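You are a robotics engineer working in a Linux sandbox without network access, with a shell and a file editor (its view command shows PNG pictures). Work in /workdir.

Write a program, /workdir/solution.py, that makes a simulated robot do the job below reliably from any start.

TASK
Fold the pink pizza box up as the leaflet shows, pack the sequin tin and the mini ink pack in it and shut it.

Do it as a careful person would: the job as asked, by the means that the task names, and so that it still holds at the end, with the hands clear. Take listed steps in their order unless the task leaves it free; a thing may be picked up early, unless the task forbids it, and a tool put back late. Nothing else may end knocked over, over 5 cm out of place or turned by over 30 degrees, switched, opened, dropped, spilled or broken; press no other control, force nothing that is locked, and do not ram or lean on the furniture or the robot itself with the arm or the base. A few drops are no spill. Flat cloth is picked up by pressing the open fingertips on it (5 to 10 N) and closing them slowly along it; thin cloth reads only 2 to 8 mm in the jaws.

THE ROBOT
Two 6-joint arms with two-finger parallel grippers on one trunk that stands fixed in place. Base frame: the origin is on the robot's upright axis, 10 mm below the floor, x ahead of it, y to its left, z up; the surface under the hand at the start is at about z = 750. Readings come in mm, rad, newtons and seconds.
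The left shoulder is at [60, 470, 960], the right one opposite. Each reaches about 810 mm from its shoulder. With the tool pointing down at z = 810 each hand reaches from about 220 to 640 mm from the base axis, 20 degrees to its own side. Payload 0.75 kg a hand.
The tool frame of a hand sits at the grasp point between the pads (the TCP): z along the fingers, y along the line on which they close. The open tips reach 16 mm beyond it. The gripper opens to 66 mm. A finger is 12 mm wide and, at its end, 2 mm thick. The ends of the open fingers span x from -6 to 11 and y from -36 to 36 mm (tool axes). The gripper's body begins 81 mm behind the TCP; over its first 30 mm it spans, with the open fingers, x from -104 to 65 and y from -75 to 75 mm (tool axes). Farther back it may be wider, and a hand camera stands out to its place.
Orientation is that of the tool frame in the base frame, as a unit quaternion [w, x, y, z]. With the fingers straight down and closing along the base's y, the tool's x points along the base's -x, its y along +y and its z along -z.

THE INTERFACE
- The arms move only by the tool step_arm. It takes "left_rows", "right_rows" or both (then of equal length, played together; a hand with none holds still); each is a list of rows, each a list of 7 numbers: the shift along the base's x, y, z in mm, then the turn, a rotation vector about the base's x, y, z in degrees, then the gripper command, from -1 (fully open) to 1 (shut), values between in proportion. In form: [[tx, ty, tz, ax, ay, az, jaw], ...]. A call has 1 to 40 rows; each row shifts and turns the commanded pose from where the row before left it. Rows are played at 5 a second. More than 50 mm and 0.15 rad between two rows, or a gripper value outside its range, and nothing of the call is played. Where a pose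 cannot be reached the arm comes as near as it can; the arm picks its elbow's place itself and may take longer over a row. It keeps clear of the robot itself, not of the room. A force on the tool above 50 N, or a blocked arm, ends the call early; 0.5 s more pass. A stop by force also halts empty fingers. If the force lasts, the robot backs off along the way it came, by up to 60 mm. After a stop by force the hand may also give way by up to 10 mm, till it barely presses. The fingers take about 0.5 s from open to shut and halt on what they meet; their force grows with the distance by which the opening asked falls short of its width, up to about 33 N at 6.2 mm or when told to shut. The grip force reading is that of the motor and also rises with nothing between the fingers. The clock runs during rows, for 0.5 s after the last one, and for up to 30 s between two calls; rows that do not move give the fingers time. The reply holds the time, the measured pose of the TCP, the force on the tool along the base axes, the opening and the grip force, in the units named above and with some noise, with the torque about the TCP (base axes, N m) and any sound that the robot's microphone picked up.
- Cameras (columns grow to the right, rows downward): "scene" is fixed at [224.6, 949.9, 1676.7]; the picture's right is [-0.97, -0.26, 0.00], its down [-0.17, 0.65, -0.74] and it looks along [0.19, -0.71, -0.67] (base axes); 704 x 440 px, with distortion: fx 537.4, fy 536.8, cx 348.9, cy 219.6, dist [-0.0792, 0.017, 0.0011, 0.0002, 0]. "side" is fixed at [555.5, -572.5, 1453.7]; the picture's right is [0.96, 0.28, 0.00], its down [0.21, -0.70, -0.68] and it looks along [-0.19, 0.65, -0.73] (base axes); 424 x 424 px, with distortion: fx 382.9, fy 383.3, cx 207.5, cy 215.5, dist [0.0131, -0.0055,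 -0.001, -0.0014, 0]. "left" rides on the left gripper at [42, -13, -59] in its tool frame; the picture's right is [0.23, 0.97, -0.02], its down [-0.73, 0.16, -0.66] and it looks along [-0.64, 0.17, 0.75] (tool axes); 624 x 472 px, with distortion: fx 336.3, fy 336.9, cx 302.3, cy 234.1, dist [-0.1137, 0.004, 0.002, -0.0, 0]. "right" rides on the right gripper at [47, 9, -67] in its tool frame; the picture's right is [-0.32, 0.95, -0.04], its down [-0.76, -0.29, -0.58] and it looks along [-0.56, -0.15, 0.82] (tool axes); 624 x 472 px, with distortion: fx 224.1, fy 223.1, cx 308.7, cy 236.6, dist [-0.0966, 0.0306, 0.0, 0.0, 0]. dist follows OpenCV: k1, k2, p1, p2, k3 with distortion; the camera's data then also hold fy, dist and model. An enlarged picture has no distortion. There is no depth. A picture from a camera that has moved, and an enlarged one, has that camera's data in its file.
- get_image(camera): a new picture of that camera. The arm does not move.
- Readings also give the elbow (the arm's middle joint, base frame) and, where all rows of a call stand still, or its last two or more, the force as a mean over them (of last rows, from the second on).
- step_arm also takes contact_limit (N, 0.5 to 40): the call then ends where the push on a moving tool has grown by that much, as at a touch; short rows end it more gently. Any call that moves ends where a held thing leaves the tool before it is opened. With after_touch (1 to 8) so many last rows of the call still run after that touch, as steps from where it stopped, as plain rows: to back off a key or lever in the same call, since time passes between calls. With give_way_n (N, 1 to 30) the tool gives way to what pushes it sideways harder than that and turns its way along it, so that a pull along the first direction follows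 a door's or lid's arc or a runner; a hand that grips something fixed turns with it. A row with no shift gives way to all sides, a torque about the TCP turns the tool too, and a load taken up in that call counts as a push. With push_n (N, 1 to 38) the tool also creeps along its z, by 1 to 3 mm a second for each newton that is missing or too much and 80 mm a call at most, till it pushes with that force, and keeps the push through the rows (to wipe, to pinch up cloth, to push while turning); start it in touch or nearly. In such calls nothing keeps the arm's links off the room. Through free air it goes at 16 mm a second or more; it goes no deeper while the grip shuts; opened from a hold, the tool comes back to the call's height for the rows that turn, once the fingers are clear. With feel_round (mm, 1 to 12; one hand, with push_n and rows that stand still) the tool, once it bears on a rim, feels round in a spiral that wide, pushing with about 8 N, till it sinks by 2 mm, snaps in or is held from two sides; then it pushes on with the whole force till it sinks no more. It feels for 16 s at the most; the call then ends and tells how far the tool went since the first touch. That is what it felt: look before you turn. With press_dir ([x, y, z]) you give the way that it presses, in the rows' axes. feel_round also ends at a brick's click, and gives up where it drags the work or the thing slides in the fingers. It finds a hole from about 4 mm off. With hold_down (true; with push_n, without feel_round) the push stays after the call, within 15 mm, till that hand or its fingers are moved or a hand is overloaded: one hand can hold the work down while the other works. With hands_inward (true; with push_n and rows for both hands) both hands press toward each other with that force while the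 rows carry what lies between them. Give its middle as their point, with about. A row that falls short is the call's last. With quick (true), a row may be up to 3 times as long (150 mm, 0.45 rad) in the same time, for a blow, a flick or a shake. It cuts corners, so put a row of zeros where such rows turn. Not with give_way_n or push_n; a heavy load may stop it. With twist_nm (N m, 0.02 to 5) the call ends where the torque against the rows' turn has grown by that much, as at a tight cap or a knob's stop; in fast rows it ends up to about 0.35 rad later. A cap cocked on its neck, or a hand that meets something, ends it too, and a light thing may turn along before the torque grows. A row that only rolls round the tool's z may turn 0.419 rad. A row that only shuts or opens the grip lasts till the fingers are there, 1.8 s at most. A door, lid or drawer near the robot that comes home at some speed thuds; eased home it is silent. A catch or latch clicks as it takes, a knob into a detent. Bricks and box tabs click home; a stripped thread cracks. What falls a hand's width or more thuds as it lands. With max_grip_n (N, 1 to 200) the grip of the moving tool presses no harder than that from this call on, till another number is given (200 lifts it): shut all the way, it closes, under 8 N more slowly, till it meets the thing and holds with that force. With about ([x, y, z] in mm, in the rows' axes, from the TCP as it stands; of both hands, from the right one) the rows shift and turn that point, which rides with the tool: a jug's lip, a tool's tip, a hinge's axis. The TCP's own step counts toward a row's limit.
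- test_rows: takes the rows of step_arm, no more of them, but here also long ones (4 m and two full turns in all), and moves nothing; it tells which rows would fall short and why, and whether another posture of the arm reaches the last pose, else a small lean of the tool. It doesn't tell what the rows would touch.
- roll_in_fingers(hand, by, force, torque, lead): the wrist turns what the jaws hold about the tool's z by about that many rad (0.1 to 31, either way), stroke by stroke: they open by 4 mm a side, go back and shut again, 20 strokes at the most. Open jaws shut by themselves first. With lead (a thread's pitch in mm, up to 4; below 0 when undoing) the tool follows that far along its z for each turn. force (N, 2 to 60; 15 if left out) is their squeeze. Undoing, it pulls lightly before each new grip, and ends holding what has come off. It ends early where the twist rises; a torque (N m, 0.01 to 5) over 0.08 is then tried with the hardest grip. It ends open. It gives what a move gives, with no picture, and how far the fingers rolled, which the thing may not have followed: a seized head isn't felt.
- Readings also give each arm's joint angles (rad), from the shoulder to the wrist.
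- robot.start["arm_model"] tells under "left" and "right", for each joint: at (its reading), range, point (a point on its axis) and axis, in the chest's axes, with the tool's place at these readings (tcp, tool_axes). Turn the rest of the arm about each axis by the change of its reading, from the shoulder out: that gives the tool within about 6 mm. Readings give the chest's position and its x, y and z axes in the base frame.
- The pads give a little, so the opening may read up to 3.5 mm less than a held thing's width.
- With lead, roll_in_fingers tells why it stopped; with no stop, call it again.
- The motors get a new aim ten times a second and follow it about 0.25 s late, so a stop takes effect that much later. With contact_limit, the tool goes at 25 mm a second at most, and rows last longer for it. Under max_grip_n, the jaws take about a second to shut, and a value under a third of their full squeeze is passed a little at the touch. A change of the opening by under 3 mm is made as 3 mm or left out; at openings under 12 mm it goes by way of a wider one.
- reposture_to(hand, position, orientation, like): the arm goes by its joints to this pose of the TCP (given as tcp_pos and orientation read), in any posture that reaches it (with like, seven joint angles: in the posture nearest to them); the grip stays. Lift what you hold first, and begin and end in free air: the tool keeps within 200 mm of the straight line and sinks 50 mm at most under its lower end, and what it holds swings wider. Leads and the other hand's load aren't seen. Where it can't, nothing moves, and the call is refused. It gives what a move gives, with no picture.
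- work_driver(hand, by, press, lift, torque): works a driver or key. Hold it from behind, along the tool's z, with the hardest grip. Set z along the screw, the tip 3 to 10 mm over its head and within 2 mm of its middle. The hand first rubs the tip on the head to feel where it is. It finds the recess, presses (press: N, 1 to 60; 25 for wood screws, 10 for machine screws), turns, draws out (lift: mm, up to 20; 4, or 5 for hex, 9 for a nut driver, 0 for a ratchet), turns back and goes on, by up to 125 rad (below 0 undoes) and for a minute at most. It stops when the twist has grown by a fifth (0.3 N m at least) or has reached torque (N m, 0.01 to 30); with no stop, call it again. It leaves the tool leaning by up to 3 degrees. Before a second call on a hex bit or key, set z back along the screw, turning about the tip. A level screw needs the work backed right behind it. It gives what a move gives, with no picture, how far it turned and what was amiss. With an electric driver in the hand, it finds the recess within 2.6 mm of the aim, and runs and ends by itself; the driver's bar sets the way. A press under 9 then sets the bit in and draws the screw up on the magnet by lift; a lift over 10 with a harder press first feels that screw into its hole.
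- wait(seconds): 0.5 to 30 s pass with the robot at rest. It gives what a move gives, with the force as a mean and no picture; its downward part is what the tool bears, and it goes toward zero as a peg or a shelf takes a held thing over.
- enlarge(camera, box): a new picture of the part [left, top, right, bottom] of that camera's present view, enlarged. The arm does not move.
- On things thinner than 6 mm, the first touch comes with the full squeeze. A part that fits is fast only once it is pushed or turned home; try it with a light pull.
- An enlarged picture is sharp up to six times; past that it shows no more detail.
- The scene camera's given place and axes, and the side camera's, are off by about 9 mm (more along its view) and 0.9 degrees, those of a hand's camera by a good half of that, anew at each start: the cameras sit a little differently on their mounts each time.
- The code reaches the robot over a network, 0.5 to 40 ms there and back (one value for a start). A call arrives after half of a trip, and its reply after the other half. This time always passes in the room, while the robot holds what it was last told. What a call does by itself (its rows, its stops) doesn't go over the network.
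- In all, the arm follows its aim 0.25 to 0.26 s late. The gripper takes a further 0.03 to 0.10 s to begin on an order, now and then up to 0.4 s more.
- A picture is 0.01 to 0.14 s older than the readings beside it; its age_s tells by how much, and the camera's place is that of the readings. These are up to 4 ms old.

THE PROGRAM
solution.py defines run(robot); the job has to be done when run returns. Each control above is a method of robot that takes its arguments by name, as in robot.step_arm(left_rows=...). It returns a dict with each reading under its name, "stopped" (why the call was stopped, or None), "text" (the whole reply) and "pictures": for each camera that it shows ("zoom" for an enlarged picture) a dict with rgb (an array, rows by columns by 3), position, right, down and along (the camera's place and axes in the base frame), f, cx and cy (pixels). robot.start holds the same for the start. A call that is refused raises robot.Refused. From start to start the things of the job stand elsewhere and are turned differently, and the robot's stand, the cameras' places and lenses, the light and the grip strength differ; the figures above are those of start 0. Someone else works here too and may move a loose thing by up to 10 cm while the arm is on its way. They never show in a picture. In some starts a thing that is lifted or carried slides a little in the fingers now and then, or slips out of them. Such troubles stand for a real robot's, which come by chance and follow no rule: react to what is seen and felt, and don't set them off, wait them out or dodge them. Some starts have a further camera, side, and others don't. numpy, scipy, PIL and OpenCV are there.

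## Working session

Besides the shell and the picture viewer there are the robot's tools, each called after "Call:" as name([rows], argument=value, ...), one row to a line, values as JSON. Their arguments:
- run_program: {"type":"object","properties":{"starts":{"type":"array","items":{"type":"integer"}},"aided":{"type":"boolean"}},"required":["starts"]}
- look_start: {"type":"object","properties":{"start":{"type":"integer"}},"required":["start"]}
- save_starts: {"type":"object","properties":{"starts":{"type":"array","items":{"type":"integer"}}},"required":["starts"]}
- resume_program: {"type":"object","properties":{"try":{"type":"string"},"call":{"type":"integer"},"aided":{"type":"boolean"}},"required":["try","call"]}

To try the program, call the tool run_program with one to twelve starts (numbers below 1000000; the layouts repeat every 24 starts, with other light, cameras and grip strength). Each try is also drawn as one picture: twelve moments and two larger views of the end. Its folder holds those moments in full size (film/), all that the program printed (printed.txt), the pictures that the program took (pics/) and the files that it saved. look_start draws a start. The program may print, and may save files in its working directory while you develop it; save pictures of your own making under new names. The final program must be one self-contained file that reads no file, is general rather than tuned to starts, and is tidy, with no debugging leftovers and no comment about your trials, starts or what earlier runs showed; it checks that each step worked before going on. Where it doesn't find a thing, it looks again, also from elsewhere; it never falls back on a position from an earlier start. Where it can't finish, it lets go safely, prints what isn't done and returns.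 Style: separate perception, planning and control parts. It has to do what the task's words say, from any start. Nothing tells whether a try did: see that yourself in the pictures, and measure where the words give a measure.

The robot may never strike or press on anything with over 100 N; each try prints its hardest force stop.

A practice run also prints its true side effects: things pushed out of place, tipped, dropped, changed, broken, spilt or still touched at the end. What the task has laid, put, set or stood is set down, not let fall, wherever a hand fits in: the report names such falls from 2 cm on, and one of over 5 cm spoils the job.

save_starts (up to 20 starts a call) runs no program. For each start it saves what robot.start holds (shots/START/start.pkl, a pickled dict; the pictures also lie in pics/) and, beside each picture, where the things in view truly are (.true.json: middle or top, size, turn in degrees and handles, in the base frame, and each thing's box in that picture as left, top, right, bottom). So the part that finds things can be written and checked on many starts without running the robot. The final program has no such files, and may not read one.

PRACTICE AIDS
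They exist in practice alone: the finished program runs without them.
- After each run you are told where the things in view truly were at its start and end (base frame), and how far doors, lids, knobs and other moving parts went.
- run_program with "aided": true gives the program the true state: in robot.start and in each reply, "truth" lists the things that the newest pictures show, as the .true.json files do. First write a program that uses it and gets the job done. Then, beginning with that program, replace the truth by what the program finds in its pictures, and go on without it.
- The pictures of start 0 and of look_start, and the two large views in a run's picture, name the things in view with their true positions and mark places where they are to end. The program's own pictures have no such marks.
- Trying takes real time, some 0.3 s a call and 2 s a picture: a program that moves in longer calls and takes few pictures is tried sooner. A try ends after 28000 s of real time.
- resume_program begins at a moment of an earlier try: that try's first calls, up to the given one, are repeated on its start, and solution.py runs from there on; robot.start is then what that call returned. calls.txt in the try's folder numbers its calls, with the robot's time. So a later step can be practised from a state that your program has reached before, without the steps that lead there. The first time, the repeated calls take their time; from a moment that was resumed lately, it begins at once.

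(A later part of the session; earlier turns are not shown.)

```bash
sleep 60; cat /tmp/f1.txt | cut -c1-330; pgrep -f fake.py; cd /workdir
```

```text
100 |side >434 140 16 >350 200 4 |fold |fron |inne >350 140 4 |back |fold >374 160 -12 |pack >374 120 -4 m4 r14 |pack m5 r14 |shut
101 |side >410 60 38 >362 80 28 |fold >350 160 12 |fron |inne |back >350 160 -4 |fold >374 180 -12 |pack >350 120 -4 m5 r14 |pack m4 r14 |shut
110 |side >326 180 1 >398 60 36 |fold >386 200 -4 |fron |inne >386 140 12 |back |fold >410 160 -4 |pack >386 100 -4 m3 r14 |pack m5 r14 |shut
111 |side >290 180 -27 >434 180 12 |fold >386 200 -4 |fron |inne >362 140 12 |back |fold >374 140 -12 |pack m2 r14 |pack m-0 r14 |shut
112 |side >410 380 -42 |fold >410 300 -12 |fron >386 260 -4 |inne >362 160 12 |back |fold >374 180 -12 |pack >338 140 -4 m1 r14 |pack m3 r14 |shut
114 |side >482 240 5 >422 380 -36 |fold >410 280 -12 |fron >410 240 -4 |inne >362 120 -4 |back |fold >374 140 -12 |pack >374 100 -4 m5 r14 |pack m4 r14 |shut
30 |side |fold >374 180 -4 |fron |inne >338 140 4 |back |fold >374 160 -12 |pack >350 120 -4 m3 r14 |pack m3 r14 |shut
32 |side >446 180 -20 >398 320 4 |fold >398 280 -12 |fron |inne >374 120 4 |back |fold >374 140 -12 |pack m2 r14 |pack m4 r14 |shut
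180.26 MB
```

Call:
run_program(starts=[107,109,108,115,145,138,157,127], aided=true)

```text
start 107: the program ran to its end; ended at 2270 s after 1212 calls; force stops 2, the hardest at 50 N; side effects: none; picture: runs/076_start107/film.png
truly, at the start (base frame, mm): pink pizza box middle [389.0, 116.0, 734.0], turned -20.0 degrees; sequin tin middle [299.0, -220.0, 750.0], turned 43.0 degrees; pink pizza box inside top [389.0, 117.0, 735.0], turned -20.0 degrees; mini ink pack middle [403.0, -251.0, 750.0], turned -15.0 degrees; pink pizza box left side middle [288.0, 152.0, 734.0], turned to -0.0 degrees (shut 90.0, open 0.0); pink pizza box left back ear middle [319.0, 237.0, 734.0], turned to 0.0 degrees (shut 90.0, open 0.0); pink pizza box left front ear middle [257.0, 66.0, 734.0], turned to -0.0 degrees (shut 90.0, open 0.0); pink pizza box back wall middle [419.0, 201.0, 734.0], turned to -0.0 degrees (shut 90.0, open 0.0); pink pizza box front wall middle [358.0, 30.0, 734.0], turned to -0.0 degrees (shut 90.0, open 0.0); pink pizza box wall top middle [348.0, 4.0, 734.0], turned to -0.0 degrees (shut 90.0, open 0.0); small project board middle [349.0, -252.0, 737.0], turned -116.0 degrees; pink pizza box inner wall middle [339.0, -23.0, 734.0], turned to 0.0 degrees (shut 90.0, open 0.0); pink pizza box left lid wing middle [359.0, 319.0, 734.0], turned to 0.0 degrees (shut 90.0, open 0.0); pink pizza box right side middle [489.0, 79.0, 734.0], turned to -0.0 degrees (shut 90.0, open 0.0); pink pizza box lid middle [449.0, 283.0, 734.0], turned to 0.0 degrees (shut 90.0, open 0.0); pink pizza box right back ear middle [520.0, 164.0, 734.0], turned to 0.0 degrees (shut 90.0, open 0.0)
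truly, at the end (base frame, mm): pink pizza box middle [378.0, 93.0, 734.0], turned -5.0 degrees; sequin tin middle [409.0, 91.0, 744.0], turned 39.0 degrees; pink pizza box inside top [378.0, 95.0, 735.0], turned -5.0 degrees; mini ink pack middle [344.0, 99.0, 744.0], turned 86.0 degrees; small project board middle [349.0, -252.0, 737.0], turned -116.0 degrees; pink pizza box left back ear middle [331.0, 160.0, 760.0], turned to 89.5 degrees (shut 90.0, open 0.0); pink pizza box lid middle [379.0, 99.0, 783.0], turned to 95.0 degrees (shut 90.0, open 0.0); pink pizza box back wall middle [384.0, 159.0, 760.0], turned to 87.8 degrees (shut 90.0, open 0.0); pink pizza box wall top middle [373.0, 31.0, 786.0], turned to 94.5 degrees (shut 90.0, open 0.0); pink pizza box left lid wing middle [301.0, 104.0, 763.0], turned to 88.5 degrees (shut 90.0, open 0.0); pink pizza box right back ear middle [437.0, 151.0, 760.0], turned to 89.5 degrees (shut 90.0, open 0.0); pink pizza box left side middle [298.0, 101.0, 760.0], turned to 89.7 degrees (shut 90.0, open 0.0); pink pizza box front wall middle [372.0, 29.0, 760.0], turned to 89.5 degrees (shut 90.0, open 0.0); pink pizza box left front ear middle [321.0, 36.0, 760.0], turned to 89.6 degrees (shut 90.0, open 0.0); pink pizza box inner wall middle [373.0, 34.0, 760.0], turned to 84.7 degrees (shut 90.0, open 0.0); grey tub middle [621.0, -311.0, 773.0], turned -97.0 degrees
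truly, parts that move: pink pizza box left side turns from 90 (shut) to 0 (open) degrees: -0 at the start, -0 to 135.2 on the way, 89.7 at the end; pink pizza box left back ear turns from 90 (shut) to 0 (open) degrees: 0 at the start, -0.5 to 147.6 on the way, 89.5 at the end; pink pizza box left front ear turns from 90 (shut) to 0 (open) degrees: -0 at the start, -0.6 to 149.4 on the way, 89.6 at the end; pink pizza box back wall turns from 90 (shut) to 0 (open) degrees: -0 at the start, -0.7 to 90.5 on the way, 87.8 at the end; pink pizza box front wall turns from 90 (shut) to 0 (open) degrees: -0 at the start, -3.7 to 91.7 on the way, 89.5 at the end; pink pizza box wall top turns from 90 (shut) to 0 (open) degrees: -0 at the start, -4.6 to 95.8 on the way, 94.5 at the end; pink pizza box inner wall turns from 90 (shut) to 0 (open) degrees: 0 at the start, 0 to 132.7 on the way, 84.7 at the end; pink pizza box left lid wing turns from 90 (shut) to 0 (open) degrees: 0 at the start, 0 to 149.8 on the way, 88.5 at the end
DONE

start 109: the program ran to its end; ended at 1408 s after 675 calls; force stops 0; side effects: none; picture: runs/076_start109/film.png
truly, at the start (base frame, mm): pink pizza box middle [347.0, 165.0, 744.0], turned 5.0 degrees; sequin tin middle [397.0, -33.0, 761.0], turned 95.0 degrees; pink pizza box inside top [347.0, 166.0, 745.0], turned 5.0 degrees; mini ink pack middle [448.0, -100.0, 760.0], turned -62.0 degrees; small project board middle [431.0, -85.0, 748.0], turned -137.0 degrees; pink pizza box inner wall middle [360.0, 18.0, 744.0], turned to -0.1 degrees (shut 90.0, open 0.0); pink pizza box wall top middle [357.0, 46.0, 744.0], turned to -0.1 degrees (shut 90.0, open 0.0); pink pizza box back wall middle [339.0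, 255.0, 744.0], turned to 0.0 degrees (shut 90.0, open 0.0); pink pizza box front wall middle [355.0, 74.0, 744.0], turned to 0.0 degrees (shut 90.0, open 0.0); pink pizza box left front ear middle [249.0, 64.0, 744.0], turned to -0.0 degrees (shut 90.0, open 0.0); pink pizza box right back ear middle [445.0, 264.0, 744.0], turned to 0.0 degrees (shut 90.0, open 0.0); pink pizza box lid middle [331.0, 342.0, 744.0], turned to 0.0 degrees (shut 90.0, open 0.0); pink pizza box right side middle [453.0, 174.0, 744.0], turned to 0.0 degrees (shut 90.0, open 0.0); pink pizza box left back ear middle [233.0, 245.0, 744.0], turned to 0.0 degrees (shut 90.0, open 0.0); pink pizza box left side middle [240.0, 155.0, 744.0], turned to -0.0 degrees (shut 90.0, open 0.0); pink pizza box right lid wing middle [428.0, 354.0, 744.0], turned to 0.0 degrees (shut 90.0, open 0.0)
truly, at the end (base frame, mm): pink pizza box middle [342.0, 115.0, 744.0], turned 2.0 degrees; sequin tin middle [373.0, 121.0, 753.0], turned 93.0 degrees; pink pizza box inside top [342.0, 116.0, 745.0], turned 2.0 degrees; mini ink pack middle [310.0, 116.0, 753.0], turned -88.0 degrees; purple dotty washi roll middle [448.0, -379.0, 750.0], turned -11.0 degrees; small project board middle [435.0, -90.0, 747.0], turned -140.0 degrees; pink pizza box back wall middle [340.0, 180.0, 770.0], turned to 87.8 degrees (shut 90.0, open 0.0); pink pizza box lid middle [342.0, 120.0, 793.0], turned to 95.0 degrees (shut 90.0, open 0.0); pink pizza box right back ear middle [394.0, 179.0, 769.0], turned to 89.5 degrees (shut 90.0, open 0.0); pink pizza box left back ear middle [287.0, 175.0, 770.0], turned to 89.5 degrees (shut 90.0, open 0.0); pink pizza box right lid wing middle [420.0, 120.0, 773.0], turned to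 89.0 degrees (shut 90.0, open 0.0); pink pizza box right side middle [423.0, 117.0, 770.0], turned to 90.4 degrees (shut 90.0, open 0.0); pink pizza box left lid wing middle [265.0, 115.0, 773.0], turned to 89.5 degrees (shut 90.0, open 0.0); pink pizza box wall top middle [344.0, 52.0, 795.0], turned to 95.6 degrees (shut 90.0, open 0.0); pink pizza box left side middle [261.0, 112.0, 770.0], turned to 89.8 degrees (shut 90.0, open 0.0); pizza box leaflet middle [623.0, 344.0, 875.0], turned -79.0 degrees
truly, parts that move: pink pizza box inner wall turns from 90 (shut) to 0 (open) degrees: -0.1 at the start, -4.6 to 125.6 on the way, 83.7 at the end; pink pizza box wall top turns from 90 (shut) to 0 (open) degrees: -0.1 at the start, -4.4 to 96.9 on the way, 95.6 at the end; pink pizza box back wall turns from 90 (shut) to 0 (open) degrees: 0 at the start, -0.9 to 90.5 on the way, 87.8 at the end; pink pizza box front wall turns from 90 (shut) to 0 (open) degrees: 0 at the start, -2.6 to 90.5 on the way, 89.5 at the end; pink pizza box left front ear turns from 90 (shut) to 0 (open) degrees: -0 at the start, -0.3 to 145.7 on the way, 89.6 at the end; pink pizza box right back ear turns from 90 (shut) to 0 (open) degrees: 0 at the start, -0.3 to 146 on the way, 89.5 at the end; pink pizza box lid turns from 90 (shut) to 0 (open) degrees: 0 at the start, -7 to 95 on the way, 95 at the end; pink pizza box right side turns from 90 (shut) to 0 (open) degrees: 0 at the start, 0 to 135.8 on the way, 90.4 at the end
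DONE

start 108: the program ran to its end; ended at 1696 s after 860 calls; force stops 0; side effects: none; picture: runs/076_start108/film.png
truly, at the start (base frame, mm): pink pizza box middle [423.0, 35.0, 745.0], turned 17.0 degrees; sequin tin middle [403.0, -241.0, 760.0], turned -143.0 degrees; pink pizza box inside top [423.0, 36.0, 746.0], turned 17.0 degrees; mini ink pack middle [312.0, -253.0, 761.0], turned 52.0 degrees; small project board middle [362.0, -254.0, 748.0], turned 74.0 degrees; pink pizza box left back ear middle [294.0, 90.0, 745.0], turned to 0.0 degrees (shut 90.0, open 0.0); pink pizza box left side middle [321.0, 4.0, 745.0], turned to -0.0 degrees (shut 90.0, open 0.0); pink pizza box left lid wing middle [277.0, 180.0, 745.0], turned to 0.0 degrees (shut 90.0, open 0.0); pink pizza box inner wall middle [466.0, -105.0, 745.0], turned to 0.0 degrees (shut 90.0, open 0.0); pink pizza box back wall middle [396.0, 122.0, 745.0], turned to -0.0 degrees (shut 90.0, open 0.0); pink pizza box wall top middle [458.0, -79.0, 745.0], turned to 0.0 degrees (shut 90.0, open 0.0); pink pizza box left front ear middle [348.0, -84.0, 745.0], turned to -0.0 degrees (shut 90.0, open 0.0); pink pizza box lid middle [371.0, 205.0, 745.0], turned to -0.0 degrees (shut 90.0, open 0.0); pink pizza box front wall middle [450.0, -52.0, 745.0], turned to -0.0 degrees (shut 90.0, open 0.0); pink pizza box lid flap middle [346.0, 284.0, 745.0], turned to 0.0 degrees (shut 90.0, open 0.0); pink pizza box right back ear middle [498.0, 153.0, 745.0], turned to 0.0 degrees (shut 90.0, open 0.0)
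truly, at the end (base frame, mm): pink pizza box middle [379.0, 112.0, 745.0], turned -5.0 degrees; sequin tin middle [409.0, 118.0, 754.0], turned -143.0 degrees; pink pizza box inside top [379.0, 113.0, 746.0], turned -5.0 degrees; mini ink pack middle [349.0, 117.0, 755.0], turned 85.0 degrees; small project board middle [362.0, -254.0, 748.0], turned 74.0 degrees; pink pizza box back wall middle [385.0, 177.0, 771.0], turned to 87.8 degrees (shut 90.0, open 0.0); pink pizza box left back ear middle [331.0, 179.0, 771.0], turned to 89.5 degrees (shut 90.0, open 0.0); pink pizza box lid middle [380.0, 117.0, 794.0], turned to 95.0 degrees (shut 90.0, open 0.0); pink pizza box right back ear middle [437.0, 169.0, 770.0], turned to 89.5 degrees (shut 90.0, open 0.0); pink pizza box wall top middle [374.0, 49.0, 797.0], turned to 96.0 degrees (shut 90.0, open 0.0); pink pizza box left lid wing middle [302.0, 122.0, 774.0], turned to 89.7 degrees (shut 90.0, open 0.0); pink pizza box left side middle [298.0, 119.0, 771.0], turned to 89.8 degrees (shut 90.0, open 0.0); pink pizza box right lid wing middle [457.0, 108.0, 774.0], turned to 89.3 degrees (shut 90.0, open 0.0); pink pizza box front wall middle [374.0, 47.0, 771.0], turned to 89.5 degrees (shut 90.0, open 0.0); pink pizza box right side middle [460.0, 105.0, 771.0], turned to 90.6 degrees (shut 90.0, open 0.0); pink pizza box left front ear middle [322.0, 54.0, 771.0], turned to 89.6 degrees (shut 90.0, open 0.0)
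truly, parts that move: pink pizza box left back ear turns from 90 (shut) to 0 (open) degrees: 0 at the start, -0.3 to 148.8 on the way, 89.5 at the end; pink pizza box left side turns from 90 (shut) to 0 (open) degrees: -0 at the start, -0 to 135.3 on the way, 89.8 at the end; pink pizza box left lid wing turns from 90 (shut) to 0 (open) degrees: 0 at the start, 0 to 152.3 on the way, 89.7 at the end; pink pizza box inner wall turns from 90 (shut) to 0 (open) degrees: 0 at the start, -5.8 to 126.8 on the way, 83.2 at the end; pink pizza box back wall turns from 90 (shut) to 0 (open) degrees: -0 at the start, -0.7 to 90.5 on the way, 87.8 at the end; pink pizza box wall top turns from 90 (shut) to 0 (open) degrees: 0 at the start, -4.5 to 97.1 on the way, 96 at the end; pink pizza box left front ear turns from 90 (shut) to 0 (open) degrees: -0 at the start, -0.4 to 148.6 on the way, 89.6 at the end; pink pizza box lid turns from 90 (shut) to 0 (open) degrees: -0 at the start, -5.4 to 95 on the way, 95 at the end
DONE

start 115: the program ran to its end; ended at 1430 s after 666 calls; force stops 0; side effects: none; picture: runs/076_start115/film.png
truly, at the start (base frame, mm): pink pizza box middle [453.0, 149.0, 734.0], turned -16.0 degrees; sequin tin middle [405.0, -235.0, 748.0], turned -99.0 degrees; pink pizza box inside top [453.0, 150.0, 735.0], turned -16.0 degrees; mini ink pack middle [444.0, -311.0, 749.0], turned 141.0 degrees; pink pizza box left side middle [350.0, 178.0, 734.0], turned to -0.0 degrees (shut 90.0, open 0.0); pink pizza box left back ear middle [375.0, 265.0, 734.0], turned to 0.0 degrees (shut 90.0, open 0.0); pink pizza box left front ear middle [325.0, 90.0, 734.0], turned to -0.0 degrees (shut 90.0, open 0.0); pink pizza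 box back wall middle [477.0, 236.0, 734.0], turned to -0.0 degrees (shut 90.0, open 0.0); pink pizza box front wall middle [428.0, 62.0, 734.0], turned to -0.0 degrees (shut 90.0, open 0.0); pink pizza box wall top middle [420.0, 34.0, 734.0], turned to -0.0 degrees (shut 90.0, open 0.0); small project board middle [431.0, -258.0, 737.0], turned -147.0 degrees; pink pizza box left lid wing middle [409.0, 350.0, 734.0], turned to 0.0 degrees (shut 90.0, open 0.0); pink pizza box inner wall middle [413.0, 8.0, 734.0], turned to -0.0 degrees (shut 90.0, open 0.0); pink pizza box lid middle [501.0, 320.0, 734.0], turned to 0.0 degrees (shut 90.0, open 0.0); pink pizza box right side middle [556.0, 120.0, 734.0], turned to -0.0 degrees (shut 90.0, open 0.0); pink pizza box right back ear middle [580.0, 207.0, 734.0], turned to 0.0 degrees (shut 90.0, open 0.0)
truly, at the end (base frame, mm): pink pizza box middle [356.0, 111.0, 734.0], turned -7.0 degrees; sequin tin middle [388.0, 116.0, 742.0], turned -95.0 degrees; mini ink pack middle [323.0, 125.0, 743.0], turned 84.0 degrees; small project board middle [431.0, -258.0, 737.0], turned -147.0 degrees; pink pizza box back wall middle [363.0, 176.0, 760.0], turned to 87.8 degrees (shut 90.0, open 0.0); pink pizza box left back ear middle [310.0, 179.0, 760.0], turned to 89.5 degrees (shut 90.0, open 0.0); pink pizza box right back ear middle [416.0, 167.0, 760.0], turned to 89.5 degrees (shut 90.0, open 0.0); pink pizza box lid middle [356.0, 116.0, 783.0], turned to 95.0 degrees (shut 90.0, open 0.0); pink pizza box wall top middle [349.0, 49.0, 786.0], turned to 96.2 degrees (shut 90.0, open 0.0); pink pizza box left lid wing middle [279.0, 123.0, 763.0], turned to 90.4 degrees (shut 90.0, open 0.0); pink pizza box left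 side middle [275.0, 120.0, 760.0], turned to 89.8 degrees (shut 90.0, open 0.0); pink pizza box front wall middle [348.0, 46.0, 760.0], turned to 89.5 degrees (shut 90.0, open 0.0); pink pizza box right lid wing middle [433.0, 105.0, 763.0], turned to 90.0 degrees (shut 90.0, open 0.0); pink pizza box inner wall middle [349.0, 52.0, 760.0], turned to 83.0 degrees (shut 90.0, open 0.0); pink pizza box right front ear middle [400.0, 43.0, 760.0], turned to 89.6 degrees (shut 90.0, open 0.0); pink pizza box left front ear middle [297.0, 55.0, 760.0], turned to 89.6 degrees (shut 90.0, open 0.0)
truly, parts that move: pink pizza box left side turns from 90 (shut) to 0 (open) degrees: -0 at the start, -0 to 135.8 on the way, 89.8 at the end; pink pizza box left back ear turns from 90 (shut) to 0 (open) degrees: 0 at the start, -0.4 to 147.4 on the way, 89.5 at the end; pink pizza box left front ear turns from 90 (shut) to 0 (open) degrees: -0 at the start, -0.2 to 148.3 on the way, 89.6 at the end; pink pizza box back wall turns from 90 (shut) to 0 (open) degrees: -0 at the start, -1.3 to 90.5 on the way, 87.8 at the end; pink pizza box front wall turns from 90 (shut) to 0 (open) degrees: -0 at the start, -2.3 to 90.5 on the way, 89.5 at the end; pink pizza box wall top turns from 90 (shut) to 0 (open) degrees: -0 at the start, -2.1 to 97 on the way, 96.2 at the end; pink pizza box left lid wing turns from 90 (shut) to 0 (open) degrees: 0 at the start, 0 to 152.7 on the way, 90.4 at the end; pink pizza box inner wall turns from 90 (shut) to 0 (open) degrees: -0 at the start, -0 to 126.6 on the way, 83 at the end
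DONE

start 145: the program ran to its end; ended at 1617 s after 757 calls; force stops 0; side effects: none; picture: runs/076_start145/film.png
truly, at the start (base frame, mm): pink pizza box middle [386.0, 236.0, 748.0], turned 30.0 degrees; sequin tin middle [458.0, -25.0, 764.0], turned 148.0 degrees; pink pizza box inside top [386.0, 237.0, 749.0], turned 30.0 degrees; mini ink pack middle [357.0, -21.0, 765.0], turned 96.0 degrees; small project board middle [395.0, -15.0, 752.0], turned 92.0 degrees; pink pizza box left front ear middle [340.0, 103.0, 748.0], turned to -0.0 degrees (shut 90.0, open 0.0); pink pizza box back wall middle [340.0, 314.0, 748.0], turned to 0.0 degrees (shut 90.0, open 0.0); pink pizza box inner wall middle [460.0, 109.0, 748.0], turned to -0.0 degrees (shut 90.0, open 0.0); pink pizza box wall top middle [446.0, 133.0, 748.0], turned to -0.0 degrees (shut 90.0, open 0.0); pink pizza box right side middle [479.0, 290.0, 748.0], turned to -0.0 degrees (shut 90.0, open 0.0); pink pizza box right back ear middle [433.0, 367.0, 748.0], turned to -0.0 degrees (shut 90.0, open 0.0); pink pizza box left side middle [294.0, 182.0, 748.0], turned to 0.0 degrees (shut 90.0, open 0.0); pink pizza box left back ear middle [249.0, 260.0, 748.0], turned to 0.0 degrees (shut 90.0, open 0.0); pink pizza box front wall middle [432.0, 157.0, 748.0], turned to 0.0 degrees (shut 90.0, open 0.0); pink pizza box lid middle [297.0, 389.0, 748.0], turned to -0.0 degrees (shut 90.0, open 0.0); pizza box leaflet middle [625.0, 348.0, 880.0], turned -79.0 degrees
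truly, at the end (base frame, mm): pink pizza box middle [290.0, 153.0, 748.0], turned -4.0 degrees; pink pizza box inside top [290.0, 154.0, 749.0], turned -4.0 degrees; mini ink pack middle [262.0, 158.0, 757.0], turned 86.0 degrees; purple dotty washi roll middle [410.0, -336.0, 754.0], turned -27.0 degrees; teal dotty washi roll middle [508.0, -385.0, 754.0], turned -120.0 degrees; pink pizza box right back ear middle [347.0, 211.0, 773.0], turned to 89.5 degrees (shut 90.0, open 0.0); pink pizza box back wall middle [295.0, 218.0, 774.0], turned to 87.8 degrees (shut 90.0, open 0.0); pink pizza box lid middle [291.0, 158.0, 797.0], turned to 95.0 degrees (shut 90.0, open 0.0); small project board middle [392.0, -18.0, 751.0], turned 91.0 degrees; green dotty washi roll middle [405.0, -518.0, 754.0], turned -128.0 degrees; pink pizza box left back ear middle [241.0, 219.0, 774.0], turned to 89.5 degrees (shut 90.0, open 0.0); pink pizza box right lid wing middle [367.0, 151.0, 777.0], turned to 91.1 degrees (shut 90.0, open 0.0); pink pizza box right side middle [371.0, 147.0, 774.0], turned to 90.9 degrees (shut 90.0, open 0.0); pizza box leaflet middle [625.0, 348.0, 880.0], turned -79.0 degrees; keeper bar middle [609.0, -354.0, 752.0], turned -72.0 degrees; orange dotty washi roll middle [543.0, -472.0, 754.0], turned 162.0 degrees
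truly, parts that move: pink pizza box left front ear turns from 90 (shut) to 0 (open) degrees: -0 at the start, -0.6 to 145.5 on the way, 89.6 at the end; pink pizza box back wall turns from 90 (shut) to 0 (open) degrees: 0 at the start, -1.3 to 90.5 on the way, 87.8 at the end; pink pizza box inner wall turns from 90 (shut) to 0 (open) degrees: -0 at the start, -8.1 to 129.3 on the way, 83.6 at the end; pink pizza box wall top turns from 90 (shut) to 0 (open) degrees: -0 at the start, -4.3 to 97 on the way, 95.6 at the end; pink pizza box right side turns from 90 (shut) to 0 (open) degrees: -0 at the start, -0 to 136.3 on the way, 90.9 at the end; pink pizza box right back ear turns from 90 (shut) to 0 (open) degrees: -0 at the start, -0.1 to 146.9 on the way, 89.5 at the end; pink pizza box left side turns from 90 (shut) to 0 (open) degrees: 0 at the start, 0 to 135.2 on the way, 89.8 at the end; pink pizza box left back ear turns from 90 (shut) to 0 (open) degrees: 0 at the start, 0 to 146.9 on the way, 89.5 at the end
DONE

start 138: the program ran to its end; ended at 1458 s after 624 calls; force stops 0; side effects: none; picture: runs/076_start138/film.png
truly, at the start (base frame, mm): pink pizza box middle [453.0, -5.0, 746.0], turned 5.0 degrees; sequin tin middle [440.0, -311.0, 762.0], turned -104.0 degrees; pink pizza box inside top [453.0, -4.0, 747.0], turned 5.0 degrees; mini ink pack middle [393.0, -227.0, 763.0], turned -105.0 degrees; small project board middle [415.0, -263.0, 750.0], turned 30.0 degrees; pink pizza box inner wall middle [466.0, -152.0, 746.0], turned to -0.0 degrees (shut 90.0, open 0.0); pink pizza box left front ear middle [355.0, -106.0, 746.0], turned to -0.0 degrees (shut 90.0, open 0.0); pink pizza box left side middle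 [346.0, -15.0, 746.0], turned to 0.0 degrees (shut 90.0, open 0.0); pink pizza box left back ear middle [338.0, 75.0, 746.0], turned to 0.0 degrees (shut 90.0, open 0.0); pink pizza box wall top middle [463.0, -124.0, 746.0], turned to -0.0 degrees (shut 90.0, open 0.0); purple dotty washi roll middle [285.0, -542.0, 753.0], turned -66.0 degrees; pink pizza box front wall middle [461.0, -96.0, 746.0], turned to -0.0 degrees (shut 90.0, open 0.0); teal dotty washi roll middle [401.0, -568.0, 753.0], turned -115.0 degrees; pink pizza box left lid wing middle [340.0, 166.0, 746.0], turned to 0.0 degrees (shut 90.0, open 0.0); pink pizza box back wall middle [445.0, 85.0, 746.0], turned to 0.0 degrees (shut 90.0, open 0.0); pink pizza box lid middle [437.0, 172.0, 746.0], turned to -0.0 degrees (shut 90.0, open 0.0)
truly, at the end (base frame, mm): pink pizza box middle [374.0, 100.0, 746.0], turned -8.0 degrees; sequin tin middle [402.0, 102.0, 756.0], turned -101.0 degrees; pink pizza box inside top [374.0, 101.0, 747.0], turned -8.0 degrees; mini ink pack middle [339.0, 109.0, 755.0], turned -98.0 degrees; small project board middle [412.0, -263.0, 749.0], turned 30.0 degrees; pink pizza box back wall middle [382.0, 165.0, 772.0], turned to 87.8 degrees (shut 90.0, open 0.0); pink pizza box wall top middle [366.0, 38.0, 798.0], turned to 95.6 degrees (shut 90.0, open 0.0); pink pizza box left back ear middle [329.0, 169.0, 772.0], turned to 89.5 degrees (shut 90.0, open 0.0); pink pizza box right back ear middle [434.0, 155.0, 771.0], turned to 89.5 degrees (shut 90.0, open 0.0); pink pizza box lid middle [375.0, 105.0, 795.0], turned to 95.0 degrees (shut 90.0, open 0.0); pink pizza box front wall middle [365.0, 36.0, 772.0], turned to 89.5 degrees (shut 90.0, open 0.0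); pink pizza box inner wall middle [366.0, 41.0, 772.0], turned to 83.7 degrees (shut 90.0, open 0.0); pink pizza box right front ear middle [417.0, 31.0, 771.0], turned to 89.6 degrees (shut 90.0, open 0.0); purple dotty washi roll middle [285.0, -542.0, 753.0], turned -66.0 degrees; pink pizza box left front ear middle [314.0, 45.0, 772.0], turned to 89.6 degrees (shut 90.0, open 0.0); pink pizza box lid flap middle [366.0, 44.0, 770.0], turned to 84.7 degrees (shut 90.0, open 0.0)
truly, parts that move: pink pizza box inner wall turns from 90 (shut) to 0 (open) degrees: -0 at the start, -6.3 to 137.6 on the way, 83.7 at the end; pink pizza box left front ear turns from 90 (shut) to 0 (open) degrees: -0 at the start, -0.4 to 145.7 on the way, 89.6 at the end; pink pizza box left side turns from 90 (shut) to 0 (open) degrees: 0 at the start, 0 to 136.6 on the way, 89.8 at the end; pink pizza box left back ear turns from 90 (shut) to 0 (open) degrees: 0 at the start, 0 to 146 on the way, 89.5 at the end; pink pizza box wall top turns from 90 (shut) to 0 (open) degrees: -0 at the start, -4.5 to 96.9 on the way, 95.6 at the end; pink pizza box front wall turns from 90 (shut) to 0 (open) degrees: -0 at the start, -5.7 to 90.5 on the way, 89.5 at the end; pink pizza box left lid wing turns from 90 (shut) to 0 (open) degrees: 0 at the start, 0 to 151.5 on the way, 88.1 at the end; pink pizza box back wall turns from 90 (shut) to 0 (open) degrees: 0 at the start, -1.3 to 90.5 on the way, 87.8 at the end
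DONE

start 157: the program ran to its end; ended at 1494 s after 716 calls; force stops 0; side effects: none; picture: runs/076_start157/film.png
truly, at the start (base frame, mm): pink pizza box middle [347.0, 165.0, 744.0], turned 5.0 degrees; sequin tin middle [397.0, -33.0, 761.0], turned 95.0 degrees; pink pizza box inside top [347.0, 166.0, 745.0], turned 5.0 degrees; mini ink pack middle [448.0, -100.0, 760.0], turned -62.0 degrees; pink pizza box back wall middle [339.0, 255.0, 744.0], turned to 0.0 degrees (shut 90.0, open 0.0); pink pizza box right side middle [453.0, 174.0, 744.0], turned to 0.0 degrees (shut 90.0, open 0.0); pink pizza box right back ear middle [445.0, 264.0, 744.0], turned to 0.0 degrees (shut 90.0, open 0.0); small project board middle [431.0, -85.0, 748.0], turned -137.0 degrees; pink pizza box inner wall middle [360.0, 18.0, 744.0], turned to -0.1 degrees (shut 90.0, open 0.0); pink pizza box front wall middle [355.0, 74.0, 744.0], turned to 0.0 degrees (shut 90.0, open 0.0); pink pizza box lid middle [331.0, 342.0, 744.0], turned to 0.0 degrees (shut 90.0, open 0.0); pink pizza box left side middle [240.0, 155.0, 744.0], turned to -0.0 degrees (shut 90.0, open 0.0); pink pizza box left back ear middle [233.0, 245.0, 744.0], turned to 0.0 degrees (shut 90.0, open 0.0); pink pizza box right front ear middle [461.0, 83.0, 744.0], turned to -0.0 degrees (shut 90.0, open 0.0); pink pizza box right lid wing middle [428.0, 354.0, 744.0], turned to 0.0 degrees (shut 90.0, open 0.0); pink pizza box wall top middle [357.0, 46.0, 744.0], turned to -0.1 degrees (shut 90.0, open 0.0)
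truly, at the end (base frame, mm): pink pizza box middle [344.0, 118.0, 744.0], turned 0.0 degrees; sequin tin middle [373.0, 120.0, 753.0], turned 90.0 degrees; pink pizza box inside top [344.0, 119.0, 745.0], turned 0.0 degrees; mini ink pack middle [313.0, 120.0, 753.0], turned -90.0 degrees; purple dotty washi roll middle [448.0, -379.0, 750.0], turned -11.0 degrees; small project board middle [431.0, -86.0, 747.0], turned -137.0 degrees; pink pizza box back wall middle [344.0, 183.0, 770.0], turned to 87.8 degrees (shut 90.0, open 0.0); pink pizza box right back ear middle [397.0, 180.0, 769.0], turned to 89.5 degrees (shut 90.0, open 0.0); pink pizza box lid middle [344.0, 123.0, 793.0], turned to 95.0 degrees (shut 90.0, open 0.0); pink pizza box left back ear middle [291.0, 180.0, 770.0], turned to 89.5 degrees (shut 90.0, open 0.0); teal dotty washi roll middle [550.0, -425.0, 750.0], turned -121.0 degrees; pizza box leaflet middle [623.0, 344.0, 875.0], turned -79.0 degrees; pink pizza box right lid wing middle [421.0, 120.0, 773.0], turned to 90.4 degrees (shut 90.0, open 0.0); pink pizza box wall top middle [343.0, 55.0, 795.0], turned to 95.7 degrees (shut 90.0, open 0.0); pink pizza box right side middle [424.0, 117.0, 770.0], turned to 90.9 degrees (shut 90.0, open 0.0); pink pizza box left lid wing middle [266.0, 121.0, 773.0], turned to 89.4 degrees (shut 90.0, open 0.0)
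truly, parts that move: pink pizza box back wall turns from 90 (shut) to 0 (open) degrees: 0 at the start, -1.3 to 90.5 on the way, 87.8 at the end; pink pizza box right side turns from 90 (shut) to 0 (open) degrees: 0 at the start, 0 to 136.3 on the way, 90.9 at the end; pink pizza box right back ear turns from 90 (shut) to 0 (open) degrees: 0 at the start, 0 to 147.4 on the way, 89.5 at the end; pink pizza box inner wall turns from 90 (shut) to 0 (open) degrees: -0.1 at the start, -3.2 to 132 on the way, 83.6 at the end; pink pizza box front wall turns from 90 (shut) to 0 (open) degrees: 0 at the start, -2.5 to 90.5 on the way, 89.5 at the end; pink pizza box lid turns from 90 (shut) to 0 (open) degrees: 0 at the start, -8.9 to 95 on the way, 95 at the end; pink pizza box left side turns from 90 (shut) to 0 (open) degrees: -0 at the start, -0 to 136.5 on the way, 89.8 at the end; pink pizza box left back ear turns from 90 (shut) to 0 (open) degrees: 0 at the start, -0.4 to 148.3 on the way, 89.5 at the end
DONE

start 127: the program ran to its end; ended at 1491 s after 623 calls; force stops 0; side effects: none; picture: runs/076_start127/film.png
truly, at the start (base frame, mm): pink pizza box middle [365.0, 43.0, 741.0], turned -3.0 degrees; sequin tin middle [318.0, -362.0, 756.0], turned -56.0 degrees; pink pizza box inside top [365.0, 45.0, 742.0], turned -3.0 degrees; mini ink pack middle [277.0, -282.0, 756.0], turned 89.0 degrees; pink pizza box left front ear middle [253.0, -42.0, 741.0], turned to -0.0 degrees (shut 90.0, open 0.0); pink pizza box left side middle [258.0, 50.0, 741.0], turned to -0.0 degrees (shut 90.0, open 0.0); pink pizza box front wall middle [359.0, -47.0, 741.0], turned to -0.0 degrees (shut 90.0, open 0.0); pink pizza box wall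 top middle [358.0, -76.0, 741.0], turned to -0.0 degrees (shut 90.0, open 0.0); pink pizza box inner wall middle [356.0, -103.0, 741.0], turned to 0.0 degrees (shut 90.0, open 0.0); pink pizza box left back ear middle [263.0, 139.0, 741.0], turned to 0.0 degrees (shut 90.0, open 0.0); small project board middle [292.0, -316.0, 744.0], turned 12.0 degrees; pink pizza box back wall middle [370.0, 134.0, 741.0], turned to -0.0 degrees (shut 90.0, open 0.0); tea towel middle [607.0, -412.0, 767.0], its own corners [[589.0, -368.0, 745.0], [698.0, -390.0, 751.0], [709.0, -454.0, 824.0], [507.0, -512.0, 752.0]], 23% lying open; grey tub middle [605.0, -394.0, 780.0], turned -99.0 degrees; pink pizza box right front ear middle [466.0, -54.0, 741.0], turned to -0.0 degrees (shut 90.0, open 0.0); pink pizza box right side middle [471.0, 37.0, 741.0], turned to -0.0 degrees (shut 90.0, open 0.0)
truly, at the end (base frame, mm): pink pizza box middle [336.0, 113.0, 741.0], turned -7.0 degrees; sequin tin middle [369.0, 118.0, 750.0], turned -63.0 degrees; pink pizza box inside top [336.0, 114.0, 742.0], turned -7.0 degrees; mini ink pack middle [304.0, 120.0, 750.0], turned 85.0 degrees; small project board middle [292.0, -316.0, 744.0], turned 12.0 degrees; pink pizza box back wall middle [344.0, 178.0, 767.0], turned to 87.8 degrees (shut 90.0, open 0.0); pink pizza box lid middle [337.0, 118.0, 790.0], turned to 95.0 degrees (shut 90.0, open 0.0); pink pizza box left back ear middle [291.0, 181.0, 767.0], turned to 89.5 degrees (shut 90.0, open 0.0); pink pizza box right back ear middle [396.0, 168.0, 766.0], turned to 89.5 degrees (shut 90.0, open 0.0); pink pizza box left lid wing middle [260.0, 125.0, 770.0], turned to 92.0 degrees (shut 90.0, open 0.0); pink pizza box left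 side middle [256.0, 123.0, 767.0], turned to 89.8 degrees (shut 90.0, open 0.0); pink pizza box right lid wing middle [413.0, 106.0, 770.0], turned to 90.9 degrees (shut 90.0, open 0.0); pink pizza box right side middle [416.0, 103.0, 767.0], turned to 90.7 degrees (shut 90.0, open 0.0); pink pizza box wall top middle [328.0, 51.0, 792.0], turned to 96.0 degrees (shut 90.0, open 0.0); grey tub middle [605.0, -394.0, 780.0], turned -99.0 degrees; tea towel middle [607.0, -412.0, 767.0], its own corners [[589.0, -368.0, 745.0], [698.0, -390.0, 751.0], [709.0, -454.0, 824.0], [507.0, -512.0, 752.0]], 23% lying open
truly, parts that move: pink pizza box left front ear turns from 90 (shut) to 0 (open) degrees: -0 at the start, -0.7 to 149.4 on the way, 89.6 at the end; pink pizza box left side turns from 90 (shut) to 0 (open) degrees: -0 at the start, -0 to 135.7 on the way, 89.8 at the end; pink pizza box front wall turns from 90 (shut) to 0 (open) degrees: -0 at the start, -2.1 to 90.5 on the way, 89.5 at the end; pink pizza box wall top turns from 90 (shut) to 0 (open) degrees: -0 at the start, -4 to 97 on the way, 96 at the end; pink pizza box inner wall turns from 90 (shut) to 0 (open) degrees: 0 at the start, -0.4 to 132.4 on the way, 83.2 at the end; pink pizza box left back ear turns from 90 (shut) to 0 (open) degrees: 0 at the start, 0 to 146.4 on the way, 89.5 at the end; pink pizza box back wall turns from 90 (shut) to 0 (open) degrees: -0 at the start, -1.2 to 90.5 on the way, 87.8 at the end; pink pizza box right front ear turns from 90 (shut) to 0 (open) degrees: -0 at the start, -0.3 to 147.9 on the way, 89.6 at the end
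DONE
```

```bash
cd /workdir; cp -r src src_076; for f in runs/076*/dev.txt; do echo "== $f pinches $(grep -c pinch $f)"; grep "rolled e\|crease back\|again\|BAD\|FAIL\|ASTRAY\|force on\|margins" $f | cut -c1-125; grep -A1 "crease back" $f | grep look | cut -c1-100; done
```

```text
== runs/076_start107/dev.txt pinches 21
ASTRAY 600 [8.3 0.9 5.2]
663 rolled e 3 10 38 F42 w38.5/21 B 376 142 11 FW92 WT10 IW88 LS85 LFE103 RFE146
707 rolled e 2 7 24 F29 w38.1/18 B 377 140 10 FW86 WT2 IW121 LS92 LFE97
718  look q0.79 8s B 376 120 12 FW52 WT15 IW76 LS81 RS81 RBE71 | err WT-18 IW+17 LFE+7 BAD
748 rolled e 1 0 2 F19 w23.7/1 B 378 118 12 FW90 WT27 IW128 LFE90
FAULT 779 stopped in row 32 (left hand): the force on the tool passed its limit at 50 N (the reading
Trying again: stopped in row 32 (left hand): the force on the tool passed its limit at 50 N (the readings are from after the 
788  look q0.67 2s B 363 160 7 WT52 IW71 L18 RS88 RBE76 | err WT+38 IW+19 L-4 BAD
796  look q0.83 1s B 363 160 7  | err FW-6 WT-13 BAD
838 rolled e -0 2 3 F16 w22.9/0 B 364 118 4 FW89 WT62 IW96
FAULT 867 stopped in row 32 (left hand): the force on the tool passed its limit at 50 N (the reading
Trying again: stopped in row 32 (left hand): the force on the tool passed its limit at 50 N (the readings are from after the 
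876  look q0.68 2s B 356 130 2 WT51 IW71 BW8 L21 RS88 RBE83 | err WT+39 IW+19 BAD
884  look q0.84 1s B 356 130 2  | err FW-5 WT-19 BAD
914 rolled e -0 1 2 F20 w25.2/0 B 361 127 3 FW89 WT61 IW101
946 crease back wall e 1 1 -1 F12 w6.3/6 B 353 212 2 t90 BW90 RBE90
953  look q0.75 2s B 360 146 4 WT86 BW40 | err  
== runs/076_start108/dev.txt pinches 13
548 rolled e -0 -1 -3 F7 w29.2/1 B 392 137 4 FW90 WT33 IW127 LS88
580 crease back wall e -2 -2 -2 F16 w6.1/7 B 382 221 6 t89 BW90
Trying again: the mini ink pack has been moved
Trying again: the mini ink pack has been moved
587  look q0.71 2s B 391 160 7 BW38 | err  
== runs/076_start109/dev.txt pinches 5
  margins 4 49 8 45
386 rolled e -1 -1 -2 F21 w29.2/0 B 337 156 12 FW90 WT34 IW125 LS88 LFE90
430 crease back wall e 2 1 -1 F15 w6.1/8 B 353 248 -3 t89 BW90
437  look q0.75 2s B 349 181 -3 BW38 | err  
== runs/076_start115/dev.txt pinches 4
364 rolled e -0 -1 -2 F21 w29.4/0 B 389 136 10 FW90 WT32 IW127 LS88
395 crease back wall e -1 -3 -0 F15 w6.2/6 B 375 222 10 t88 BW88
Trying again: the sequin tin has been moved
402  look q0.73 2s B 388 158 11 BW38 | err  
== runs/076_start127/dev.txt pinches 4
ASTRAY 76 [-2.4 -0.1 12.8]
162  look q0.88 1s B 442 273 10 LS22 | err x-6 y+2 BAD
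174  look q0.83 1s B 442 281 12 LS53 | err x-6 BAD
269  look q0.81 1s B 392 234 4 WT-1 IW11 | err x-5 BAD
343 rolled e -0 0 -2 F19 w28.6/1 B 345 143 13 FW90 WT25 IW131 LS88
380 crease back wall e -2 -2 2 F15 w6.8/9 B 358 249 -4 t82 WT83 IW98 BW82
386  look q0.77 1s B 352 176 -3 BW34 | err x-2 
== runs/076_start138/dev.txt pinches 5
ASTRAY 81 [-3.8  0.5 10. ]
  margins 90 1 6 11
  margins 12 6 3 7
380 rolled e -1 -1 -4 F21 w29.4/1 B 372 126 -3 FW90 WT17 IW136 LS89 LFE90
409 crease back wall e -1 -1 -1 F11 w6.2/7 B 378 216 -5 t92 BW90 LBE90
415  look q0.74 1s B 376 155 -4 BW39 LBE86 | err  
== runs/076_start145/dev.txt pinches 6
  margins 8 5 16
  margins 15 3 15
459 rolled e -1 -0 -1 F21 w28.6/0 B 331 198 28 FW90 WT32 IW128 LS88 LFE90
501 crease back wall e -0 -0 2 F19 w6.8/10 B 333 296 -5 t83 BW84
508  look q0.73 2s B 329 224 -4 WT86 BW36 | err  
== runs/076_start157/dev.txt pinches 5
  margins 4 51 4 39
  margins 16 5 41
441 rolled e 0 -3 -4 F16 w29.1/0 B 338 154 12 FW90 WT31 IW130 LS88 LFE90
483 crease back wall e 2 0 3 F19 w6.7/8 B 350 255 -4 t84 BW84
490  look q0.74 2s B 345 182 -4 BW36 | err  
```

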